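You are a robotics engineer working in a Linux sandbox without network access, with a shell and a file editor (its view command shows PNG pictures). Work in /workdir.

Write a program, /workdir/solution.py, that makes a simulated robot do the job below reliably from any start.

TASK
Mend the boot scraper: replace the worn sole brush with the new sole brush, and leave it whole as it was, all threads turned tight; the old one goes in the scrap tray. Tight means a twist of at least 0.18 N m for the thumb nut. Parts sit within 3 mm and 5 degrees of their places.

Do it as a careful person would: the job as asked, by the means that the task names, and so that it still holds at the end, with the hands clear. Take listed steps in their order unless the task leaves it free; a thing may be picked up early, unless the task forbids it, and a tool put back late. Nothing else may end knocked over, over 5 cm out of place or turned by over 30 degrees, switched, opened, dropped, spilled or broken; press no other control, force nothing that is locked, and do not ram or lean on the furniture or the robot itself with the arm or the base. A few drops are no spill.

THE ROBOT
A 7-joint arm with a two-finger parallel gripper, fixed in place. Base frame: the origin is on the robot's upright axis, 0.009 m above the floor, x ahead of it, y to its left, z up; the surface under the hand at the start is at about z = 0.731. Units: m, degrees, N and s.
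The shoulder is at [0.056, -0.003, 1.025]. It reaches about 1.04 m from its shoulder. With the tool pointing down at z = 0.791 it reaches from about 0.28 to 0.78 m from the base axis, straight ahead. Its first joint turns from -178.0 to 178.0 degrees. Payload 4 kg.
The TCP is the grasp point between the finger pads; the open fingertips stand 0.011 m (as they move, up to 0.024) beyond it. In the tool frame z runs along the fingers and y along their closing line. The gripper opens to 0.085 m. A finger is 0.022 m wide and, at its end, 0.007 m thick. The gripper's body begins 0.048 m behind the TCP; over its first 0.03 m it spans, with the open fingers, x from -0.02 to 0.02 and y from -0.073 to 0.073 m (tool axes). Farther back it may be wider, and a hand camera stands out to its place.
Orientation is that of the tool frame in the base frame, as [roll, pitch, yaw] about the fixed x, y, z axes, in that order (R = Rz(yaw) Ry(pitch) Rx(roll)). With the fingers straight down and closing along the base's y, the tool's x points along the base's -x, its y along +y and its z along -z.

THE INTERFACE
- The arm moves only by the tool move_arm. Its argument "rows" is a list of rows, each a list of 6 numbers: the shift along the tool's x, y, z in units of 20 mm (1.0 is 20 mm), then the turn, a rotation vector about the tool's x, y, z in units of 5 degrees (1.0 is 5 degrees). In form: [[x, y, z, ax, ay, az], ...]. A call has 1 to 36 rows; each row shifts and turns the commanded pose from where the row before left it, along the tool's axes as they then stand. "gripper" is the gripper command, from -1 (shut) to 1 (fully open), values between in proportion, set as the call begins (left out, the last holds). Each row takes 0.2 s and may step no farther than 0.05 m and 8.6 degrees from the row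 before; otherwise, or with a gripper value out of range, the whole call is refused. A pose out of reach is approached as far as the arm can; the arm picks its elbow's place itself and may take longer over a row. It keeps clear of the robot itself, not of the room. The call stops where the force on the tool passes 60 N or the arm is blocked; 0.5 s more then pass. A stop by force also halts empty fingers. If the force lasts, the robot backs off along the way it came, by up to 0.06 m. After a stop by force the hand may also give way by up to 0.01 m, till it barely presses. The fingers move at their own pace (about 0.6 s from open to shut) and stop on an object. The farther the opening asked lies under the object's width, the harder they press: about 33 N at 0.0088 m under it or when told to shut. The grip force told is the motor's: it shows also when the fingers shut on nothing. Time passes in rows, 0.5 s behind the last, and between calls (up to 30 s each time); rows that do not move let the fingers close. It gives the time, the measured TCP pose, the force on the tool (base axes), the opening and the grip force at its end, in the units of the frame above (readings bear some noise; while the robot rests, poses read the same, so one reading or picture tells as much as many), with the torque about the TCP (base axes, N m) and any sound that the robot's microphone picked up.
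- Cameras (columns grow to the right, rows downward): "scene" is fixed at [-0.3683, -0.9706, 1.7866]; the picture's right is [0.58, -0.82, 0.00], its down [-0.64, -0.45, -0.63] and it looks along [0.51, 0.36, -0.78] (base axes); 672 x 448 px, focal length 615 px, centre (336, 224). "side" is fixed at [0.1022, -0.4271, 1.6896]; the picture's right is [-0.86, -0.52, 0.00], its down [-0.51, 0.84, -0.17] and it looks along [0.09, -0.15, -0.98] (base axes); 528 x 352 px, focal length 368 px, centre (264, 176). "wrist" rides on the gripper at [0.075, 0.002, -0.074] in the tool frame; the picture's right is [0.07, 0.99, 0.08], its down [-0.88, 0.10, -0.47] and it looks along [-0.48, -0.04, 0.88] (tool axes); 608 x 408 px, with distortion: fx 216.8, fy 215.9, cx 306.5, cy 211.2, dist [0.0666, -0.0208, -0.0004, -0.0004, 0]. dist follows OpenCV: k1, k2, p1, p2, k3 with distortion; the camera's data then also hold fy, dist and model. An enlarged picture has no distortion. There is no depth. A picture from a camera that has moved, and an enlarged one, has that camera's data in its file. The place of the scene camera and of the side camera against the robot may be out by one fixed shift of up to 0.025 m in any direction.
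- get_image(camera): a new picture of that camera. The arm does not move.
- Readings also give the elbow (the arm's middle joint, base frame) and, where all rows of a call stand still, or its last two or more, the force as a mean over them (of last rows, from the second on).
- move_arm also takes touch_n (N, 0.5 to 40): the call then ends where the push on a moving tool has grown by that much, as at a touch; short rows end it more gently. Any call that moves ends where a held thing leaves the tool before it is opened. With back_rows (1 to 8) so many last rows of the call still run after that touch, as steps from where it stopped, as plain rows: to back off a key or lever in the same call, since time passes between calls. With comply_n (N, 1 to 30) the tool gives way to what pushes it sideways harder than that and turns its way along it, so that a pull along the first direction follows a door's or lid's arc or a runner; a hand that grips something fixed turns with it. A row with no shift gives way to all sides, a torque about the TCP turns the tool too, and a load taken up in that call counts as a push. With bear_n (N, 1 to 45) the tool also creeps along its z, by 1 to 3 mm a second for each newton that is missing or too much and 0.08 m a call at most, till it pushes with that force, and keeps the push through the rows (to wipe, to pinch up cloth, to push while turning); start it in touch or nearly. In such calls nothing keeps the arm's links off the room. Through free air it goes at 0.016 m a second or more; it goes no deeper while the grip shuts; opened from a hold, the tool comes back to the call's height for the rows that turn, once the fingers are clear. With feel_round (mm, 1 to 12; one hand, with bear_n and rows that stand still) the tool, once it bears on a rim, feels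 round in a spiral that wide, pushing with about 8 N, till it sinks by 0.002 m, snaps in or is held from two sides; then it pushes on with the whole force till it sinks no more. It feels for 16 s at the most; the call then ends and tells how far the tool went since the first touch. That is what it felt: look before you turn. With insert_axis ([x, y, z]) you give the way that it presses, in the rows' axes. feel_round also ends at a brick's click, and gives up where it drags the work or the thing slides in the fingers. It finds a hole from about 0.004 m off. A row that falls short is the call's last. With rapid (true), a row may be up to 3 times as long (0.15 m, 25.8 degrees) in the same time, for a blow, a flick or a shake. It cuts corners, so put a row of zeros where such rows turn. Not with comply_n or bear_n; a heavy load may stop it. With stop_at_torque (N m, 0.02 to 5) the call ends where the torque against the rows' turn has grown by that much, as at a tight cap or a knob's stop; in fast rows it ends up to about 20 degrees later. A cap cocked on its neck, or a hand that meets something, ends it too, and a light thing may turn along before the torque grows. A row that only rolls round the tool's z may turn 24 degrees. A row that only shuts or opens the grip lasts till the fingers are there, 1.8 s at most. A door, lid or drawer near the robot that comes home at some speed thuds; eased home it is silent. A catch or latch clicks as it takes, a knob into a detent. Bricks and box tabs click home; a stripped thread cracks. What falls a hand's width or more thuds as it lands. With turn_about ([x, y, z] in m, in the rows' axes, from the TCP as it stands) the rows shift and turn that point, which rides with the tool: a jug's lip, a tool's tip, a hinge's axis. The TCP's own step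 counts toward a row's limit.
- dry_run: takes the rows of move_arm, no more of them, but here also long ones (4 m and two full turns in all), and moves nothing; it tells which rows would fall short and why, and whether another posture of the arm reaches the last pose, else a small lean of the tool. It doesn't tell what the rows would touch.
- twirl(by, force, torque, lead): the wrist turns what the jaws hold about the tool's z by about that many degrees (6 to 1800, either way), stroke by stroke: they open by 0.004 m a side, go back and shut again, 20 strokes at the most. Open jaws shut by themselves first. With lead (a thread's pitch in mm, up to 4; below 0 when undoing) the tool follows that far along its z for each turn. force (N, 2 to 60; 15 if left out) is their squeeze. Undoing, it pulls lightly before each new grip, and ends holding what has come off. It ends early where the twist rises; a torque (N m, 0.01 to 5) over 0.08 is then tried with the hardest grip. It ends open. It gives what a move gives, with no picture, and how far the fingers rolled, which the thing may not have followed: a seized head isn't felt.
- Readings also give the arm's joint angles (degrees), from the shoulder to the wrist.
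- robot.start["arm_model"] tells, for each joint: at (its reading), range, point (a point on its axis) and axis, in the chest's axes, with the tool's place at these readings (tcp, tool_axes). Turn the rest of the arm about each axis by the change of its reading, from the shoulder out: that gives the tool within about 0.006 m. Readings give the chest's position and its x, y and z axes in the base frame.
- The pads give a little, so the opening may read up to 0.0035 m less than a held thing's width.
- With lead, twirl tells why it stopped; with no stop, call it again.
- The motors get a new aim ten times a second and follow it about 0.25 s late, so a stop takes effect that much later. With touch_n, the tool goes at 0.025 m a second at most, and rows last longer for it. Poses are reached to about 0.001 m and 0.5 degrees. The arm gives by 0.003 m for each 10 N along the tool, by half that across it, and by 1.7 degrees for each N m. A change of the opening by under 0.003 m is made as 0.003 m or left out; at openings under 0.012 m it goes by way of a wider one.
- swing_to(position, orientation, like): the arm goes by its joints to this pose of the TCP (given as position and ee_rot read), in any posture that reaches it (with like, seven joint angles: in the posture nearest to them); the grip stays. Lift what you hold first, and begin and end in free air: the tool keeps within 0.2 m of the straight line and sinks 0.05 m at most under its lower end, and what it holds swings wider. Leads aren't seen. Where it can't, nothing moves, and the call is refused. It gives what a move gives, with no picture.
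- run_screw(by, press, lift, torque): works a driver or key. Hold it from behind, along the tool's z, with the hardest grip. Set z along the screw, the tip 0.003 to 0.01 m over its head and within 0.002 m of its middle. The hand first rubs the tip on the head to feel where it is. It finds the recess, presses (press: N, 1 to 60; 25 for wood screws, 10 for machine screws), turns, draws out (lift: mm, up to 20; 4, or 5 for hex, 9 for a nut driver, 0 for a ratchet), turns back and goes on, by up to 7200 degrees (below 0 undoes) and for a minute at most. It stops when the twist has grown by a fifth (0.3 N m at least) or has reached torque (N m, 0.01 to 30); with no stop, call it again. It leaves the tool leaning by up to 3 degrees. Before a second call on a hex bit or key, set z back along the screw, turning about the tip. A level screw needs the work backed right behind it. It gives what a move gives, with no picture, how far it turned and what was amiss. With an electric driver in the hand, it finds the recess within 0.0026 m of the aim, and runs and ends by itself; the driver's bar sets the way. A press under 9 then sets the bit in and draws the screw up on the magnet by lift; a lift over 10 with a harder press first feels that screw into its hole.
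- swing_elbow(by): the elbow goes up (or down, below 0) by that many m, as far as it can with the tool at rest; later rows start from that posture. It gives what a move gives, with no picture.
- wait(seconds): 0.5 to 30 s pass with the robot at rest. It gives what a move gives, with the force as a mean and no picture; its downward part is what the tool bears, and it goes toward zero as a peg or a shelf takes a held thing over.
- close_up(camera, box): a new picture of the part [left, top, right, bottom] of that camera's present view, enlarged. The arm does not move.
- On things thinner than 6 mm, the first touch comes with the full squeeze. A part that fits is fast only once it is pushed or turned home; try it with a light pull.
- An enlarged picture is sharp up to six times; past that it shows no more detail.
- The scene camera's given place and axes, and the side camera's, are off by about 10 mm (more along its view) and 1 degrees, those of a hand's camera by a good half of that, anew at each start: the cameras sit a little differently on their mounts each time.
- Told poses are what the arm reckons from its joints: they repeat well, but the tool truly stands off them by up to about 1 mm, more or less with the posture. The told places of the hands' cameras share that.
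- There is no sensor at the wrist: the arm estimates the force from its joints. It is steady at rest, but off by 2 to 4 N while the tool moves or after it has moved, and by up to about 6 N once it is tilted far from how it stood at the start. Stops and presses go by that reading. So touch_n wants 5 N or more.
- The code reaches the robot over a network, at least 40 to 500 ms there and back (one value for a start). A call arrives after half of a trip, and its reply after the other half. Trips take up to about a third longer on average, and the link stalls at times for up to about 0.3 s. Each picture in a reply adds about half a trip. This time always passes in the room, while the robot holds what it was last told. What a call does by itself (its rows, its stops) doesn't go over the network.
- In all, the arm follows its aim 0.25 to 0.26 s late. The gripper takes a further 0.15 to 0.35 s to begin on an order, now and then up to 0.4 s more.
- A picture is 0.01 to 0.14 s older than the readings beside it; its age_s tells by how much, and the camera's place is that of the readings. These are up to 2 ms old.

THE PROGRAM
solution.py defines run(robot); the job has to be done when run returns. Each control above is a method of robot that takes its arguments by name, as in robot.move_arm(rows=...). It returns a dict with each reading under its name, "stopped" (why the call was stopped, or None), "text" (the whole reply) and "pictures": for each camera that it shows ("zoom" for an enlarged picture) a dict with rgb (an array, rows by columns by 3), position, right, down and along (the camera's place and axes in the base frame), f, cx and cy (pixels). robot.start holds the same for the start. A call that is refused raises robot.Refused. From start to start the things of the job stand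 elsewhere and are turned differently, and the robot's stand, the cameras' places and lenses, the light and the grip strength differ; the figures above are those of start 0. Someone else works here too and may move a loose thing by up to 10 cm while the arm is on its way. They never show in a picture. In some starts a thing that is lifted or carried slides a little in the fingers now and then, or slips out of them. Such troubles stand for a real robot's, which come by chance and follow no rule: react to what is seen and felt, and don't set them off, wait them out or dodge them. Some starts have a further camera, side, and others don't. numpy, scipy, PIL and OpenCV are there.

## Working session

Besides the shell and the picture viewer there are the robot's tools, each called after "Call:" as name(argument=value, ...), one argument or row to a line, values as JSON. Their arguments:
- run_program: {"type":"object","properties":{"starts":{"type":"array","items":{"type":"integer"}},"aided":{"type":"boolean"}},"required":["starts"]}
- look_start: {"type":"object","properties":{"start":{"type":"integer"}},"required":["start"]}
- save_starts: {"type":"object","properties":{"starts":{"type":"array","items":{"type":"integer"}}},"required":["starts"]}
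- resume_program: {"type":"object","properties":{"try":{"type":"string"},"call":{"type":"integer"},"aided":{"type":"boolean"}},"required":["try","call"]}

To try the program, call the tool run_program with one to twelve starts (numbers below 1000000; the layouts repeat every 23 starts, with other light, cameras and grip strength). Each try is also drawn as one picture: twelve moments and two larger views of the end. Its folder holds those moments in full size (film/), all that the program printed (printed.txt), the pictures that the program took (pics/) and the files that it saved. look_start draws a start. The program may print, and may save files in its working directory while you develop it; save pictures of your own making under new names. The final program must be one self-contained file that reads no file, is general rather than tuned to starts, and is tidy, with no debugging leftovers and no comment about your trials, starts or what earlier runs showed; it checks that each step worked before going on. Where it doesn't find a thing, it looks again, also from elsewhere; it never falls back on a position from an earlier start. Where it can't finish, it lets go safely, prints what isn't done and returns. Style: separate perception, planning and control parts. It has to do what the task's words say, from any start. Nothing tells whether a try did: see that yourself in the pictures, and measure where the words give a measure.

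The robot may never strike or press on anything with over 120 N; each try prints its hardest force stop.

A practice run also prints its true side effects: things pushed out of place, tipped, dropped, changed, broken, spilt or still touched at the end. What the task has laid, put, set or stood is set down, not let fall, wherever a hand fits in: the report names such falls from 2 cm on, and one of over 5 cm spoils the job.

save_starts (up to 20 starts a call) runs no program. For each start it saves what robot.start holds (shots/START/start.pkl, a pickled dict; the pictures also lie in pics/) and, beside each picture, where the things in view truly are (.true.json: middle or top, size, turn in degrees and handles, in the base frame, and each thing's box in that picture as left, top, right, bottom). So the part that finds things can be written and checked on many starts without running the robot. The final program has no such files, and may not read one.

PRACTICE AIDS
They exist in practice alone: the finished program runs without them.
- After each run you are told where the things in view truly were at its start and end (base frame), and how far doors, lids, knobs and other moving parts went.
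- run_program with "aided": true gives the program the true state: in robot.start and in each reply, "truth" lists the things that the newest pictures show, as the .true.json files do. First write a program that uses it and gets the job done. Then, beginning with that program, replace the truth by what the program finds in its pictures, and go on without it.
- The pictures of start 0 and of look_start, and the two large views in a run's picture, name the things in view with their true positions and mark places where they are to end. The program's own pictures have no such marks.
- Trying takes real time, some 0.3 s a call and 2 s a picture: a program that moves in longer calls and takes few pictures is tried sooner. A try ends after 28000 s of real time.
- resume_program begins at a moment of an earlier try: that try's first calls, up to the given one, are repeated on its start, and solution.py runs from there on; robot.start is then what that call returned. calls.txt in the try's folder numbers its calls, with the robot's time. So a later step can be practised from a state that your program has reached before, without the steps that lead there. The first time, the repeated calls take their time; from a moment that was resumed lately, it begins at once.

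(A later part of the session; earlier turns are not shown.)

```bash
cd /workdir && cat src/a_head.py src/b_see.py
```

```text
"""Mend the boot scraper: swap its worn sole brush for the new one.

Parts: geometry, perception, planning, control, and the job that uses them.
Lengths are in metres and angles in radians unless a name says degrees.
"""
from contextlib import suppress
from dataclasses import dataclass
from functools import partial
from itertools import product

import cv2
import numpy as np
from scipy.ndimage import gaussian_filter
from scipy.optimize import differential_evolution, least_squares
from scipy.spatial.transform import Rotation

# ---------------------------------------------------------------------------
# Geometry
# ---------------------------------------------------------------------------

# Shapes at scale 1; the scale of the set at hand is measured. In a thing's own
# frame x runs along its length, y across it and z up from its foot.
PLATE_HALF = np.array([0.130, 0.105])
PLATE_THICK = 0.008
PLATE_ROUNDING = 0.001
WALL_HALF_LENGTH = 0.057
WALL_INNER = 0.058
WALL_HEIGHT = 0.100
STUD_X = 0.102
STUD_RADIUS = 0.004
STUD_TIP_RADIUS = 0.003
STUD_CHAMFER = 0.0017
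STUD_TOP = 0.0355
THREAD_PITCH = 0.00125
BRUSH_HALF = np.array([0.120, 0.026])
WOOD_THICK = 0.018
BRISTLE_HALF = np.array([0.064, 0.023])
BRUSH_HEIGHT = 0.044
BORE_RADIUS = 0.00493
NUT_RADIUS = 0.0145
NUT_FACE_RADIUS = 0.01303
NUT_HEIGHT = 0.020
TRAY_HALF = np.array([0.145, 0.0525])
TRAY_HEIGHT = 0.028
TRAY_FLOOR = 0.004
TRAY_SIDE = 0.003
USUAL_SCALE = 0.96
USUAL_TABLE_Z = 0.74
TIGHT_NUT_TOP = PLATE_THICK + WOOD_THICK + NUT_HEIGHT
NEAR, FAR = -1, 1

LOW_TRAVEL = WALL_HEIGHT + 0.05
HIGH_TRAVEL = 0.26
FULL_OPENING = 0.085
FINGER_HALF_WIDTH = 0.011

UP = np.array([0.0, 0.0, 1.0])


def turn(vector):
    return Rotation.from_rotvec(np.asarray(vector, float)).as_matrix()


def turn_vector(matrix):
    return Rotation.from_matrix(matrix).as_rotvec()


def wrap(angle):
    return (angle + np.pi) % (2 * np.pi) - np.pi


def unit(vectors):
    return vectors / np.maximum(np.linalg.norm(vectors, axis=-1, keepdims=True), 1e-12)


@dataclass(frozen=True)
class Pose:
    """A rigid frame: its origin and, as columns, its axes."""
    p: np.ndarray
    R: np.ndarray

    @staticmethod
    def level(x, y, z, yaw):
        return Pose(np.array([x, y, z], float), turn(yaw * UP))

    @property
    def yaw(self):
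        return float(np.arctan2(self.R[1, 0], self.R[0, 0]))

    @property
    def roll(self):
        return float(np.arctan2(self.R[2, 1], self.R[2, 2]))

    @property
    def inverse(self):
        return Pose(-self.R.T @ self.p, self.R.T)

    def __mul__(self, other):
        return Pose(self.p + self.R @ other.p, self.R @ other.R)

    def at(self, points):
        return np.asarray(points, float) @ self.R.T + self.p

    def local(self, points):
        return (np.asarray(points, float) - self.p) @ self.R

    def shifted(self, shift):
        return Pose(self.p + shift, self.R)

    def at_height(self, z):
        return self.shifted((z - self.p[2]) * UP)

    def nudged(self, twist):
        """This frame after a shift and a turn (six numbers) in its own axes."""
        return self * Pose(np.asarray(twist[:3], float), turn(twist[3:]))

    def rolled(self, angle):
        return self.nudged([0, 0, 0, angle, 0, 0])

    def backed(self, distance):
        return self.shifted(-distance * self.R[:, 2])

    def twist_to(self, other):
        step = self.inverse * other
        return np.concatenate([step.p, turn_vector(step.R)])


IDENTITY = Pose(np.zeros(3), np.eye(3))
END_FOR_END = Pose.level(0, 0, 0, np.pi)


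@dataclass(frozen=True)
class Block:
    """A box that stands on the origin of its frame."""
    pose: Pose
    half: np.ndarray
    height: float

    @property
    def points(self):
        """Points along its upper and lower edges."""
        run = np.linspace(-1, 1, 15)
        ring = np.array([*product(run, (-1, 1)), *product((-1, 1), run)]) * self.half
        return self.pose.at([[x, y, z] for (x, y), z in product(ring, (0, self.height))])

    def gap(self, points):
        """The distance to the nearest of these points; below zero if one is inside."""
        beyond = abs(self.pose.local(points) - self.height / 2 * UP) - [*self.half, self.height / 2]
        return float((np.linalg.norm(np.maximum(beyond, 0), axis=1) + np.minimum(beyond.max(1), 0)).min())


def fingertip_depth(opening):
    """How far the fingertips stand beyond the TCP; they swing out as the jaws shut."""
    sideways = 0.0375 - (FULL_OPENING - opening) / 2
    return float(np.sqrt(0.057 ** 2 - sideways ** 2) - 0.032)


def ridge(corners):
    return np.vstack([np.linspace(a, b, 7) for a, b in zip(corners, corners[1:])])


def finger_parts(opening):
    """Points on the outside of each finger and each set of links, in the tool's frame."""
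    half, tip = opening / 2, fingertip_depth(opening)
    finger = ridge([(0.011, half, tip - 0.037), (0.011, half, tip), (0, half + 0.004, tip),
                    (0.011, half + 0.007, tip), (0.012, half + 0.009, tip - 0.037)])
    links = ridge([(0.02, 0.008, -0.075), (0.02, half + 0.003, tip - 0.045), (0.012, half + 0.009, tip - 0.03),
                   (0.014, half + 0.031, tip - 0.05), (0.014, 0.068, -0.07), (0.02, 0.068, -0.09)])
    return [np.vstack([part * [1, side, 1], part * [-1, side, 1]]) for part in (finger, links) for side in (1, -1)]


def hand_points(opening):
    """Points on the outside of the whole hand with its camera, in the tool's frame."""
    body = ridge([(0.056, 0.023, -0.084), (0.095, 0.023, -0.062), (0.11, 0.023, -0.09), (0.04, 0.04, -0.15),
                  (0.035, 0.04, -0.085), (-0.035, 0.04, -0.085), (-0.04, 0.04, -0.2)])
    return np.vstack([*finger_parts(opening), body, body * [1, -1, 1]])


def gripping_room(width, play, run_in):
    """Points that the hand sweeps as it comes in along its fingers and shuts them to a width."""
    hand = hand_points(width + play)
    pads = product((-FINGER_HALF_WIDTH, 0, FINGER_HALF_WIDTH), np.linspace(width, width + play, 4) / 2, (1, -1))
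    return np.vstack([*(hand - share * run_in * UP for share in (0, 0.5, 1)),
                      [(x, side * y, fingertip_depth(width)) for x, y, side in pads]])


class Bench:
    """What is known of the things on the table.

    The nuts' tops are in the plate's frame. stray is where a brush was last
    known to be, from when it is lifted until it lies in a proper place.
    """

    def __init__(self):
        self.scale = USUAL_SCALE
        self.plate = self.tray = self.new_brush = self.stray = None
        self.nut_tops = {}

    @property
    def table_z(self):
        return float(self.plate.p[2])

    @property
    def travel_z(self):
        return self.table_z + (HIGH_TRAVEL if self.stray else LOW_TRAVEL)

    @property
    def seat(self):
        """The pose of a sole brush that sits on the scraper."""
        return self.plate.shifted(self.scale * PLATE_THICK * UP)

    @property
    def tray_floor(self):
        return self.tray.shifted(self.scale * TRAY_FLOOR * UP)

    def on_stud(self, end, height):
        return self.plate.at(self.scale * np.array([end * STUD_X, 0, height]))

    def bore(self, brush, end):
        return brush.at(self.scale * np.array([end * STUD_X, 0, WOOD_THICK]))

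    def block(self, pose, half, height, middle=(0, 0)):
        return Block(pose * Pose.level(*self.scale * np.asarray(middle), 0, 0),
                     self.scale * np.asarray(half), self.scale * height)

    def walls(self):
        """The scraper's two side brushes."""
        middle, half = (PLATE_HALF[1] + WALL_INNER) / 2, (PLATE_HALF[1] - WALL_INNER) / 2
        return [self.block(self.plate, (WALL_HALF_LENGTH, half), WALL_HEIGHT, (0, side * middle))
                for side in (1, -1)]

    def nuts(self):
        return [self.block(self.plate, (NUT_RADIUS, NUT_RADIUS), top[2] / self.scale, top[:2] / self.scale)
                for top in self.nut_tops.values()]

    def obstacles(self):
        """The table, the scraper, the nuts and the tray's sides."""
        table = Block(self.plate.shifted(-UP), np.ones(2), 1.0)
        studs = [self.block(self.plate, (STUD_RADIUS, STUD_RADIUS), STUD_TOP, (end * STUD_X, 0))
                 for end in (NEAR, FAR)]
        sides = [self.block(self.tray, np.where(way, TRAY_SIDE / 2, TRAY_HALF), TRAY_HEIGHT,
                            way * (TRAY_HALF - TRAY_SIDE / 2)) for way in np.vstack([np.eye(2), -np.eye(2)])]
        return [table, self.block(self.plate, PLATE_HALF, PLATE_THICK), *self.walls(), *studs, *self.nuts(), *sides]

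    def brush_blocks(self, brush):
        return [self.block(brush, BRUSH_HALF, WOOD_THICK), self.block(brush, BRISTLE_HALF, BRUSH_HEIGHT)]

    def brush_points(self, brush):
        return np.vstack([block.points for block in self.brush_blocks(brush)])

    def resting(self, brush, z):
        """The brush raised or lowered till its lowest point is at a height."""
        return brush.shifted((z - self.brush_points(brush)[:, 2].min()) * UP)

    def ground(self, points):
        """The height of the table, the plate or the tray's floor under each point."""
        rises = [thick * np.all(abs(pose.local(points)[..., :2]) < self.scale * half - 0.004, axis=-1)
                 for pose, half, thick in ((self.plate, PLATE_HALF, PLATE_THICK), (self.tray, TRAY_HALF, TRAY_FLOOR))]
        return self.table_z + self.scale * np.max(rises, axis=0)

    def settled(self, brush):
        """A roughly seen pose of a brush, made to agree with what the brush lies on."""
        for seat in (self.seat, self.seat * END_FOR_END):
            if abs(self.brush_points(brush) - self.brush_points(seat)).max() < 0.007:
                return seat
        points = self.brush_points(brush)
        ground = self.ground(points)
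        if brush.R[2, 2] > np.cos(np.radians(13)) and np.ptp(ground) == 0 and brush.p[2] < ground[0] + 0.005:
            return Pose.level(*brush.at(WOOD_THICK * UP)[:2], ground[0], brush.yaw)
        return brush.shifted(max((ground - points[:, 2]).max(), 0) * UP)

    def nut_top(self, end):
        return self.plate.at(self.nut_tops[end])

    def note_nut(self, end, top):
        self.nut_tops[end] = self.plate.local(top)

    def nut_is_on_stud(self, end):
        return np.linalg.norm(self.nut_tops[end][:2] - [end * self.scale * STUD_X, 0]) < 0.006

    def is_seated(self, brush):
        return abs(self.brush_points(brush) - self.brush_points(self.seat)).max() < 0.003

    def is_in_tray(self, brush):
        wood = self.tray.local(self.brush_blocks(brush)[0].points)
        return bool(np.all(abs(wood) < self.scale * np.array([*TRAY_HALF, TRAY_HEIGHT + WOOD_THICK / 2])))

# ---------------------------------------------------------------------------
# Perception: pictures
# ---------------------------------------------------------------------------


def ramp(values, low, high):
    return np.clip((values - low) / (high - low), 0.0, 1.0)


def sample(image, pixels):
    """Values of an image on a grid of pixel places; zero outside it."""
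    pixels = np.asarray(pixels, np.float32)
    return cv2.remap(image, pixels[..., 0], pixels[..., 1], cv2.INTER_LINEAR)


class View:
    """A picture with its camera; mount corrects the place that the robot tells."""

    def __init__(self, picture, mount=IDENTITY):
        self.rgb = np.asarray(picture["rgb"], np.uint8)
        self.size = np.array(self.rgb.shape[1::-1])
        axes = np.column_stack([picture[key] for key in ("right", "down", "along")])
        self.told = Pose(np.array(picture["position"], float), turn(turn_vector(axes)))
        self.mount = mount
        self.focal = np.array([picture["f"], picture.get("fy", picture["f"])], float)
        self.centre = np.array([picture["cx"], picture["cy"]], float) - 0.5
        self.dist = np.array(picture.get("dist", np.zeros(5)), float)
        self.clear = np.ones(self.rgb.shape[:2], np.float32)
        self.smooth = cv2.GaussianBlur(self.rgb.astype(np.float32), (0, 0), 0.9)

    @property
    def pose(self):
        return self.told * self.mount

    def pixels(self, camera_points):
        depth = np.maximum(camera_points[..., 2], 1e-3)
        x, y = camera_points[..., 0] / depth, camera_points[..., 1] / depth
        k1, k2, p1, p2, k3 = self.dist
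        r2 = np.minimum(x * x + y * y, 3.5)
        gain = 1 + r2 * (k1 + r2 * (k2 + r2 * k3))
        a, b = np.clip(x, -2, 2), np.clip(y, -2, 2)
        bent = [x * gain + 2 * p1 * a * b + p2 * (r2 + 2 * a * a),
                y * gain + 2 * p2 * a * b + p1 * (r2 + 2 * b * b)]
        return np.stack(bent, -1) * self.focal + self.centre

    def project(self, points):
        return self.pixels(self.pose.local(points))

    def rays(self, pixels):
        lens = np.array([[self.focal[0], 0, self.centre[0]], [0, self.focal[1], self.centre[1]], [0, 0, 1]])
        flat = cv2.undistortPoints(np.array(pixels, float).reshape(-1, 1, 2), lens, self.dist)[:, 0]
        return np.column_stack([flat, np.ones(len(flat))]) @ self.pose.R.T

    def shows(self, points, margin=0.0):
        pixels = self.project(points)
        return np.all((pixels >= margin) & (pixels <= self.size - 1 - margin), axis=-1)

    def onto_level(self, points, z):
        """Where the sight lines through these points meet the level z."""
        rays = points - self.pose.p
        return self.pose.p + rays * ((z - self.pose.p[2]) / rays[..., 2:])

    def pixel_size(self, point):
        return float(self.pose.local(point)[2] / self.focal[0])

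    def hide(self, points):
        """Mark what lies behind the hull of these points as unseen."""
        ahead = points[self.pose.local(points)[:, 2] > 0.01]
        if len(ahead) >= 3:
            pixels = np.clip(self.project(ahead), -5000, 5000).astype(np.int32)
            cv2.fillConvexPoly(self.clear, cv2.convexHull(pixels), 0.0)


# ---------------------------------------------------------------------------
# Perception: finding things roughly, by colour
# ---------------------------------------------------------------------------

BURNT_OUT = 249
BURNT_TINT = (-0.15, 0.06)  # a pixel whose red is burnt out is warmer than it reads


def chroma(view):
    logs = np.log(view.smooth + 4)
    return np.stack([logs[..., 0] - logs[..., 1], logs[..., 2] - logs[..., 1]], -1)


def neutral_tint(view):
    """The colour cast of a picture, read from its pale parts or, if those are burnt out, from the fingers."""
    light = view.smooth.min(2)
    pale, fingers = light >= np.percentile(light, 70), view.clear == 0
    burnt = np.median(view.smooth[pale].max(1)) > BURNT_OUT
    return np.median(chroma(view)[fingers if burnt and fingers.any() else pale], axis=0)


def colour_maps(view, tint):
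    """For each kind of surface, how much each pixel looks like it (-1 to 1)."""
    cast = np.where(view.smooth[..., :1] > BURNT_OUT, BURNT_TINT, tint)
    red, blue = np.moveaxis(chroma(view) - cast, -1, 0)
    light = view.smooth.max(2) / np.percentile(view.smooth.max(2), 80)
    warm = ramp(red, 0.04, 0.14) * ramp(red, 0.58, 0.45)
< truncated lines 388-531 >
    """
    guess, leeway = np.asarray(guess, float), np.asarray(leeway, float)
    steps = np.zeros(len(guess))

    def misses(steps, edges):
        outlines = model(guess + steps * leeway)
        return [((view.pixels(outline.points) - places) * normals).sum(1)
                for view, outline, (places, normals, _, _) in zip(views, outlines, edges)]

    def residuals(steps, edges, spread):
        miss = np.concatenate([m[edge[2]] for m, edge in zip(misses(steps, edges), edges)])
        return np.concatenate([np.sign(miss) * np.sqrt(np.log1p((miss / spread) ** 2)), steps])

    for reach in reaches:
        edges = [nearest_edges(view, outline, reach)
                 for view, outline in zip(views, model(guess + steps * leeway))]
        steps = least_squares(residuals, steps, args=(edges, reach / 4), max_nfev=15).x
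    on_edge = [edge[2] & (abs(miss) < reach / 2) for miss, edge in zip(misses(steps, edges), edges)]
    return guess + steps * leeway, on_edge, [edge[3] for edge in edges]


def seek_outline(view, outline, centre, span, step, count=3):
    """The level shifts of an outline, up to span, that lay it best on the picture's edges."""
    points = view.onto_level(outline.points, centre[2])
    along = unit(view.onto_level(outline.points + 1e-4 * outline.along, centre[2]) - points)
    cells = np.round((points - centre)[:, :2] / step).astype(int)
    margin, half = int(abs(cells).max()) + 3, int(span / step)
    pixels = view.project(level_grid(centre, half + margin, step))
    blur = max(0.3, 0.5 * step / view.pixel_size(centre))
    flat = np.log(sample(cv2.GaussianBlur(view.smooth, (0, 0), blur), pixels) + 20)
    flat = cv2.GaussianBlur(flat, (0, 0), 0.7)
    seen = cv2.erode(sample(view.clear, pixels), np.ones((9, 9))) > 0.99
    gy, gx = np.gradient(flat, axis=(0, 1))
    field = np.stack([(gx * gx - gy * gy).mean(-1), (2 * gx * gy).mean(-1)], -1)
    field *= (seen / (np.linalg.norm(field, axis=-1) + 0.025 ** 2))[..., None]
    kernel = np.zeros((2 * margin + 1, 2 * margin + 1, 2), np.float32)
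    doubled = np.stack([along[:, 1] ** 2 - along[:, 0] ** 2, -2 * along[:, 0] * along[:, 1]], -1)
    np.add.at(kernel, (cells[:, 1] + margin, cells[:, 0] + margin), doubled)
    score = cv2.matchTemplate(field.astype(np.float32), cv2.GaussianBlur(kernel, (0, 0), 0.8), cv2.TM_CCORR)
    shifts = []
    for _ in range(count):
        row, column = np.unravel_index(np.argmax(score), score.shape)
        shifts.append(np.array([column - half, row - half, 0.0]) * step)
        cv2.circle(score, (int(column), int(row)), 4, -1e9, -1)
    return shifts


def locate(view, shape, guess, span, step, rise=1e-5):
    """Where shape(point), an outline, lies near a guess, and the share of it found there.

    rise is how far the height may be off; the thing's seeming size then settles it.
    """
    camera = view.pose.inverse
    reach = max(3.0, 2.5 * step / view.pixel_size(guess))
    finest = max(2.0, 0.0004 / view.pixel_size(guess))
    best = (guess, 0.0)
    for shift in seek_outline(view, shape(guess), guess, span, step):
        point, on_edge, seen = fit_edges([view], lambda p: [shape(p).placed(camera)], guess + shift,
                                         [0.02, 0.02, rise], [reach, (reach + finest) / 2, finest])
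        share = on_edge[0].sum() / max(seen[0].sum(), 0.7 * len(seen[0]))
        if share > best[1]:
            best = (point, float(share))
    return best


# ---------------------------------------------------------------------------
# Perception: the things of this job
# ---------------------------------------------------------------------------


def plate_outline(eye):
    """The silhouette of the scraper's plate from a point in the plate's own frame."""
    (a, b), free = PLATE_HALF, WALL_HALF_LENGTH + 0.01
    runs = [((a, -b), (a, b), 48), ((a, b), (free, b), 16), ((-free, b), (-a, b), 16)]
    outline = None
    for side in (1, -1):
        for start, end, count in runs:
            start, end = side * np.array([*start, 0.0]), side * np.array([*end, 0.0])
            faces_eye = np.cross(end - start, UP) @ (eye - start) > 0
            height = PLATE_ROUNDING if faces_eye else PLATE_THICK - PLATE_ROUNDING
            edge = line(start + height * UP, end + height * UP, count, brighter=1)
            outline = edge if outline is None else outline + edge
    return outline


def fit_plate(views, guess, scale, rise=1e-5, growth=1e-5):
    """The plate's pose and scale from its edges, or None if too few of them show."""
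    outlines = [plate_outline(guess.local(view.pose.p) / scale) for view in views]
    cameras = [view.pose.inverse for view in views]

    def model(numbers):
        pose = Pose.level(*numbers[:4])
        return [outline.placed(camera * pose, numbers[4]) for outline, camera in zip(outlines, cameras)]

    numbers, on_edge, _ = fit_edges(views, model, [*guess.p, guess.yaw, scale],
                                    [0.02, 0.02, rise, 0.2, growth], [9.0, 5.0, 3.0, 2.0])
    ends = abs(outlines[0].along[:, 1]) > 0.5
    found = np.any(on_edge, axis=0)
    if found[ends].sum() < 18 or found[~ends].sum() < 10:
        return None
    return Pose.level(*numbers[:4]), float(numbers[4])


def plate_is_at(view, tint, plate, scale):
    """Whether green gives way to something else across the plate's ends and sides, where they show."""
    outline = plate_outline(plate.local(view.pose.p) / scale)
    across = 0.004 * np.cross(UP, outline.along)
    pairs = plate.at(scale * np.array([outline.points + across, outline.points - across]))
    inside, outside = sample(colour_maps(view, tint)["green"], view.project(pairs))
    seen, ends = inside * outside != 0, abs(outline.along[:, 1]) > 0.5
    return all(part.sum() < 5 or (inside - outside)[part].mean() > 0.45 for part in (seen & ends, seen & ~ends))


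def find_nut_face(view, guess, scale, span, rise):
    """The middle of a thumb nut's flat top, or None; if need be it is sought at other heights too."""
    def fit(z):
        face = partial(arc, radius=scale * NUT_FACE_RADIUS, count=90)
        return locate(view, face, view.onto_level(guess, z), span, 0.0005, rise)

    for lifts in ([0.0], [-0.018, -0.009, 0.009, 0.018]):
        point, share = max((fit(guess[2] + lift) for lift in lifts), key=lambda found: found[1])
        if share > 0.55:
            return point
    return None


def find_stud_tip(view, guess, scale):
    """The middle of a stud's chamfered tip, or None."""
    x, y = (view.pose.p - guess)[:2]
    toward = np.arctan2(y, x)
    side = STUD_RADIUS * np.array([-np.sin(toward), np.cos(toward), 0.0])
    shoulder = -STUD_CHAMFER * UP
    shape = arc(np.zeros(3), STUD_TIP_RADIUS, 48) + arc(shoulder, STUD_RADIUS, 48)
    for edge in (shoulder + side, shoulder - side):
        shape += line(edge, edge - 0.004 * UP, 6)
    point, share = locate(view, lambda p: shape.placed(Pose(p, np.eye(3)), scale), guess, 0.005, 0.0002)
    return point if share > 0.4 else None


def find_bore(view, guess, scale, span):
    """The middle of a bore in the new brush's top face, or None."""
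    point, share = locate(view, lambda p: arc(p, scale * BORE_RADIUS, 48, brighter=1), guess, span, 0.0004, 0.004)
    return view.onto_level(point, guess[2]) if share > 0.7 else None


def follow_bristles(before, brush, after, scale):
    """Where a brush is in a later view, from its bristles and its pose in an earlier one."""
    top = scale * (BRUSH_HEIGHT - 0.001)
    corners = np.array([[x, y, 0] for x, y in ((1, 1), (1, -1), (-1, -1), (-1, 1))]) * [*BRISTLE_HALF, 0]
    mask = np.zeros(before.rgb.shape[:2], np.uint8)
    cv2.fillConvexPoly(mask, before.project(brush.at(0.9 * scale * corners + top * UP)).astype(np.int32), 1)
    sift = cv2.SIFT_create()
    old, old_marks = sift.detectAndCompute(cv2.cvtColor(before.rgb, cv2.COLOR_RGB2GRAY), mask)
    new, new_marks = sift.detectAndCompute(cv2.cvtColor(after.rgb, cv2.COLOR_RGB2GRAY), None)
    if min(len(old), len(new)) < 20:
        return None
    pairs = [best for best, second in cv2.BFMatcher().knnMatch(old_marks, new_marks, k=2)
             if best.distance < 0.75 * second.distance]
    if len(pairs) < 20:
        return None
    rays = before.rays([old[pair.queryIdx].pt for pair in pairs]) @ brush.R
    eye = brush.local(before.pose.p)
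    tips = eye + rays * ((top - eye[2]) / rays[:, 2:])
    pixels = np.array([new[pair.trainIdx].pt for pair in pairs])
    unslid = after.pose * before.pose.inverse * brush

    def misses(twist):
        return (after.project(unslid.nudged(twist).at(tips)) - pixels).ravel()

    twist = np.zeros(6)
    for loss, spread in (("soft_l1", 1.0), ("cauchy", 0.5)):
        twist = least_squares(misses, twist, loss=loss, f_scale=spread, x_scale=[1, 1, 1, 15, 15, 15]).x
    agreeing = np.linalg.norm(misses(twist).reshape(-1, 2), axis=1) < 1.2
    return unslid.nudged(twist) if agreeing.sum() >= 20 else None


def calibrate_mount(sightings):
    """The hand camera's true seat, both nut tops and each sighting's miss.

    A sighting is (view, end of the scraper, a point on the sight line to that nut's top).
    """
    seen = np.array([view.pose.local(point) for view, _, point in sightings])
    tops = [np.median([point for _, end, point in sightings if end == e], axis=0) for e in (NEAR, FAR)]
    guess = np.concatenate([np.zeros(6), *tops])
    leeway = np.array([0.005] * 3 + [0.01] * 3 + [0.02] * 6)

    def misses(numbers):
        tops = {NEAR: numbers[6:9], FAR: numbers[9:]}
        expected = np.array([view.told.nudged(numbers[:6]).local(tops[end]) for view, end, _ in sightings])
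        return (unit(expected) - unit(seen)) * np.linalg.norm(seen, axis=1, keepdims=True)

    def residuals(steps):
        return np.concatenate([misses(guess + steps * leeway).ravel() / 0.0003, steps])

    numbers = guess + leeway * least_squares(residuals, np.zeros(12), loss="soft_l1", f_scale=1.5).x
    return (IDENTITY.nudged(numbers[:6]), {NEAR: numbers[6:9], FAR: numbers[9:]},
            np.linalg.norm(misses(numbers), axis=1))


# ---------------------------------------------------------------------------
# Perception: a brush that lies any way up
# ---------------------------------------------------------------------------

COLOUR_CELLS = (50, 50, 30)
OTHER, WOOD, BRISTLES = range(3)
BRUSH_CORNERS = np.array([list(product((-a, a), (-b, b), heights)) for (a, b), heights
                          in ((BRUSH_HALF, (0, WOOD_THICK)), (BRISTLE_HALF, (WOOD_THICK, BRUSH_HEIGHT)))])


def colour_cells(view):
    """Each pixel's cell in a histogram over tint and brightness."""
    red, blue = np.moveaxis(chroma(view), -1, 0)
    cells = [25 * (red + 0.8), 20 * (blue + 2.0), 7 * np.log(view.smooth.max(2) / 4 + 1)]
    return np.ravel_multi_index(np.array(cells, int), COLOUR_CELLS, mode="clip")


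def colour_shares(cells):
    """A histogram with wide skirts, so that shaded or sunlit faces count as well."""
    counts = np.bincount(cells, minlength=np.prod(COLOUR_CELLS)).reshape(COLOUR_CELLS) / max(len(cells), 1)
    return sum(gaussian_filter(counts, (width, width, 2 * width)) for width in (0.7, 2.5)).ravel() + 1e-9


def brush_parts(view, brush, scale):
    """The window of a picture that a brush covers, and which of its parts shows at each pixel there."""
    corners = np.clip(np.round(view.project(brush.at(scale * BRUSH_CORNERS))), -5000, 5000).astype(int)
    low, high = (np.clip(edge, 0, view.size - 1) for edge in (corners.min((0, 1)), corners.max((0, 1))))
    parts = np.zeros((high - low + 1)[::-1], np.uint8)
    from_above = brush.local(view.pose.p)[2] > scale * WOOD_THICK
    for part in (WOOD, BRISTLES) if from_above else (BRISTLES, WOOD):
        cv2.fillConvexPoly(parts, cv2.convexHull((corners[part - 1] - low).astype(np.int32)), part)
    return np.s_[low[1]:high[1] + 1, low[0]:high[0] + 1], parts


def brush_colours(view, brush, scale):
    """For wood and for bristles, how far each colour speaks for them (-1 to 1); from a brush in a known pose."""
    cells, parts = colour_cells(view), np.zeros(view.clear.shape, np.uint8)
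    window, covered = brush_parts(view, brush, scale)
    parts[window] = covered
    shares = [colour_shares(cells[cv2.erode((parts == part) * view.clear, np.ones((5, 5))) > 0])
              for part in (OTHER, WOOD, BRISTLES)]
    other = 2 * shares[OTHER] + 1e-5
    return {part: (shares[part] - other) / (shares[part] + other) for part in (WOOD, BRISTLES)}


def colour_evidence(view, colours):
    cells = colour_cells(view)
    return {part: cv2.dilate(table[cells], np.ones((3, 3))) * view.clear for part, table in colours.items()}


def evidence_for(brush, scale, views, evidence):
    """The colour evidence at each pixel that a brush in this pose would cover."""
    found = []
    for view, maps in zip(views, evidence):
        window, parts = brush_parts(view, brush, scale)
        found += [maps[part][window][parts == part] for part in maps]
    return np.concatenate(found)


def brush_is_at(brush, scale, views, colours):
    """Whether the views show a brush in this pose, rather than beside it or not at all."""
    evidence = [colour_evidence(view, colours) for view in views]
    here, *beside = (evidence_for(brush.shifted(turn(brush.yaw * UP) @ [along, aside, 0]), scale, views, evidence)
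                     for along, aside in ((0, 0), (0.04, 0), (-0.04, 0), (0, 0.02), (0, -0.02)))
    area = max(np.count_nonzero(here), len(here) / 2, 1)
    dbg('match', np.array([f.sum() / area for f in [here, *beside]]))
    return here.sum() > max(0.25 * area, *(found.sum() - 0.05 * area for found in beside))


def find_stray_brush(views, colours, scale, centre):
    """The likeliest pose of a brush that is somewhere over the table round a point."""
    evidence = [colour_evidence(view, colours) for view in views]
    space = np.array([level_grid(centre + height * UP, 20, 0.01) for height in np.arange(0, 0.16, 0.01)])
    bristly = np.mean([[sample(maps[BRISTLES], view.project(level)) for level in space]
                       for view, maps in zip(views, evidence)], axis=0)
    middle = space.reshape(-1, 3)[np.argmax(gaussian_filter(np.maximum(bristly, 0) ** 2, 2.0, mode="constant"))]

    def pose(numbers):
        return Pose(numbers[:3], Rotation.from_euler("xyz", numbers[3:]).as_matrix()).backed(WOOD_THICK)

    def best_near(guess, span):
        return differential_evolution(lambda numbers: -evidence_for(pose(numbers), scale, views, evidence).sum(),
                                      np.column_stack([guess - span, guess + span]), popsize=8, maxiter=100,
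                                      mutation=(0.4, 0.9), recombination=0.9, tol=0.001, polish=False, seed=0)

    fits = [best_near(np.array([*middle, roll, 0, yaw]), np.repeat([0.06, 1.0], 3))
            for roll, yaw in np.radians(list(product((0, 90, 180, 270), (0, 90))))]
    return pose(best_near(min(fits, key=lambda fit: fit.fun).x, np.repeat([0.02, 0.3], 3)).x)
```

```bash
cd /workdir && sed -n 100,248p src/b_see.py
```

```text
    light = view.smooth.max(2) / np.percentile(view.smooth.max(2), 80)
    warm = ramp(red, 0.04, 0.14) * ramp(red, 0.58, 0.45)
    likeness = {
        "green": ramp(red, -0.09, -0.2) * ramp(blue, 0.16, 0.06) * ramp(light, 0.98, 0.85),
        "red": ramp(red, 0.4, 0.55) * ramp(blue, -0.7, -0.5),
        "wood": warm * ramp(blue, -0.12, -0.24),
        "bristle": warm * ramp(blue, -0.4, -0.62),
    }
    known = view.clear * ramp(light, 0.1, 0.22)
    return {kind: ((2 * like - 1) * known).astype(np.float32) for kind, like in likeness.items()}


def level_grid(centre, half_cells, step):
    offsets = np.arange(-half_cells, half_cells + 1) * step
    x, y = np.meshgrid(offsets, offsets)
    return np.stack([x, y, np.zeros_like(x)], -1) + centre


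def within(x, y, half, grow=0.0):
    return ramp(np.minimum(half[0] - abs(x), half[1] - abs(y)) + grow, -0.002, 0.002)


def around(x, y, half, width):
    return within(x, y, half, width) - within(x, y, half)


def plate_pattern(x, y):
    """Layers of (kind of surface, height, area, weight), as for the others below."""
    corners = within(x, y, PLATE_HALF) * (abs(x) > WALL_HALF_LENGTH + 0.008) * (abs(y) > 0.03)
    return [("green", PLATE_THICK, corners, 0.6),
            ("green", PLATE_THICK, around(x, y, PLATE_HALF, 0.03), -0.4)]


def tray_pattern(x, y):
    return [("red", TRAY_HEIGHT, within(x, y, TRAY_HALF), 0.55),
            ("red", TRAY_HEIGHT, around(x, y, TRAY_HALF, 0.028), -0.45)]


def new_brush_pattern(x, y):
    bristles = within(x, y, BRISTLE_HALF)
    ends = within(x, y, BRUSH_HALF) * (abs(x) > BRISTLE_HALF[0])
    beyond = around(x, y, BRUSH_HALF, 0.018) * (abs(x) > BRISTLE_HALF[0] + 0.015)
    return [("bristle", BRUSH_HEIGHT, bristles, 0.4), ("wood", WOOD_THICK, ends, 0.3),
            ("wood", WOOD_THICK / 2, beyond, -0.3)]


def match_pattern(view, maps, pattern, scale, centre, span, yaws, step):
    """The level pose within span of centre at which a pattern fits best, and its score."""
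    margin = int(0.2 / step)
    grid = level_grid(centre, int(span / step) + margin, step)
    stamp = level_grid(np.zeros(3), margin, step) / scale
    flat, best = {}, (-np.inf, None)
    for yaw in yaws:
        own = stamp @ turn(yaw * UP)
        score = 0.0
        for kind, height, area, weight in pattern(own[..., 0], own[..., 1]):
            if (kind, height) not in flat:
                flat[kind, height] = sample(maps[kind], view.project(grid + scale * height * UP))
            kernel = (area * weight / area.sum()).astype(np.float32)
            score = score + cv2.matchTemplate(flat[kind, height], kernel, cv2.TM_CCORR)
        row, column = np.unravel_index(np.argmax(score), score.shape)
        if score[row, column] > best[0]:
            best = (float(score[row, column]), Pose.level(*grid[row + margin, column + margin], yaw))
    return best[1], best[0]


def find_by_colour(view, tint, pattern, scale, centre, span):
    """Search for a pattern in any turn; the score (1 at best) allows for its hidden parts."""
    maps = colour_maps(view, tint)
    pose, _ = match_pattern(view, maps, pattern, scale, centre, span,
                            np.radians(np.arange(0, 180, 6)), 0.006)
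    pose, score = match_pattern(view, maps, pattern, scale, pose.p, 0.012,
                                pose.yaw + np.radians(np.arange(-5, 6)), 0.002)
    own, shown = level_grid(np.zeros(3), 50, 0.004), 0.0
    for _, height, area, weight in pattern(own[..., 0], own[..., 1]):
        clear = sample(view.clear, view.project(pose.at(scale * (own + height * UP))))
        shown += abs(weight) * np.average(clear, weights=area)
    return pose, score / max(shown, 0.8)


# ---------------------------------------------------------------------------
# Perception: placing things finely, by their edges
# ---------------------------------------------------------------------------


@dataclass(frozen=True)
class Outline:
    """Points on a thing's edges and the directions of the edges there.

    Seen from above the edges run anticlockwise. brighter is 1 where the outside
    is brighter than the inside, -1 where it is darker and 0 where it may be either.
    """
    points: np.ndarray
    along: np.ndarray
    brighter: np.ndarray

    def __add__(self, other):
        return Outline(np.vstack([self.points, other.points]), np.vstack([self.along, other.along]),
                       np.concatenate([self.brighter, other.brighter]))

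    def placed(self, pose, scale=1.0):
        return Outline(pose.at(self.points * scale), self.along @ pose.R.T, self.brighter)


def arc(centre, radius, count=72, middle=0.0, half=np.pi, brighter=0):
    angles = middle + half * ((2 * np.arange(count) + 1) / count - 1)
    outward = np.stack([np.cos(angles), np.sin(angles), np.zeros(count)], -1)
    return Outline(centre + radius * outward, np.cross(UP, outward), np.full(count, brighter))


def line(start, end, count, brighter=0):
    start, end = np.asarray(start, float), np.asarray(end, float)
    shares = (np.arange(count)[:, None] + 0.5) / count
    return Outline(start + shares * (end - start), np.tile(unit(end - start), (count, 1)),
                   np.full(count, brighter))


def nearest_edges(view, outline, reach):
    """Search across an outline (in camera axes) for edges, up to reach pixels away."""
    pixels = view.pixels(outline.points)
    along = unit(view.pixels(outline.points + 1e-4 * outline.along) - pixels)
    normals = np.stack([-along[:, 1], along[:, 0]], -1)
    offsets = np.arange(-int(2 * reach) - 3, int(2 * reach) + 4) / 2
    grid = pixels[:, None] + offsets[None, :, None] * normals[:, None]
    profile = sum(sample(view.smooth, grid + side * along[:, None]) for side in (-1.2, 0, 1.2)) / 3
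    rise = profile[:, 4:] - profile[:, :-4]
    level = (profile[:, 4:] + profile[:, :-4]).mean(-1) / 2
    brighter = outline.brighter[:, None]
    strength = np.where(brighter, np.maximum(brighter * rise[..., 0], 0), np.sqrt((rise ** 2).mean(-1)))
    before, peak, after = strength[:, :-2], strength[:, 1:-1], strength[:, 2:]
    offsets = offsets[3:-3]
    contrast = peak / (level[:, 1:-1] + 30)
    merit = np.sqrt(contrast) * np.exp(-0.7 * (offsets / reach) ** 2)
    merit *= (peak >= before) & (peak > after) & (contrast > 0.03)
    pick = np.arange(len(pixels)), merit.argmax(1)
    bend = np.minimum(before[pick] - 2 * peak[pick] + after[pick], -1e-6)
    offset = offsets[pick[1]] + np.clip(0.25 * (before[pick] - after[pick]) / bend, -0.5, 0.5)
    seen = sample(view.clear, grid).min(1) > 0.99
    return pixels + offset[:, None] * normals, normals, seen & (merit[pick] > 0), seen


def fit_edges(views, model, guess, leeway, reaches):
    """Fit numbers so that model(numbers), an outline in camera axes per view, lies on edges.

    leeway says how far each number may plausibly be from its guess. Gives the
    numbers and, per view, which points lie on an edge and which could be seen.
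    """
    guess, leeway = np.asarray(guess, float), np.asarray(leeway, float)
    steps = np.zeros(len(guess))
```

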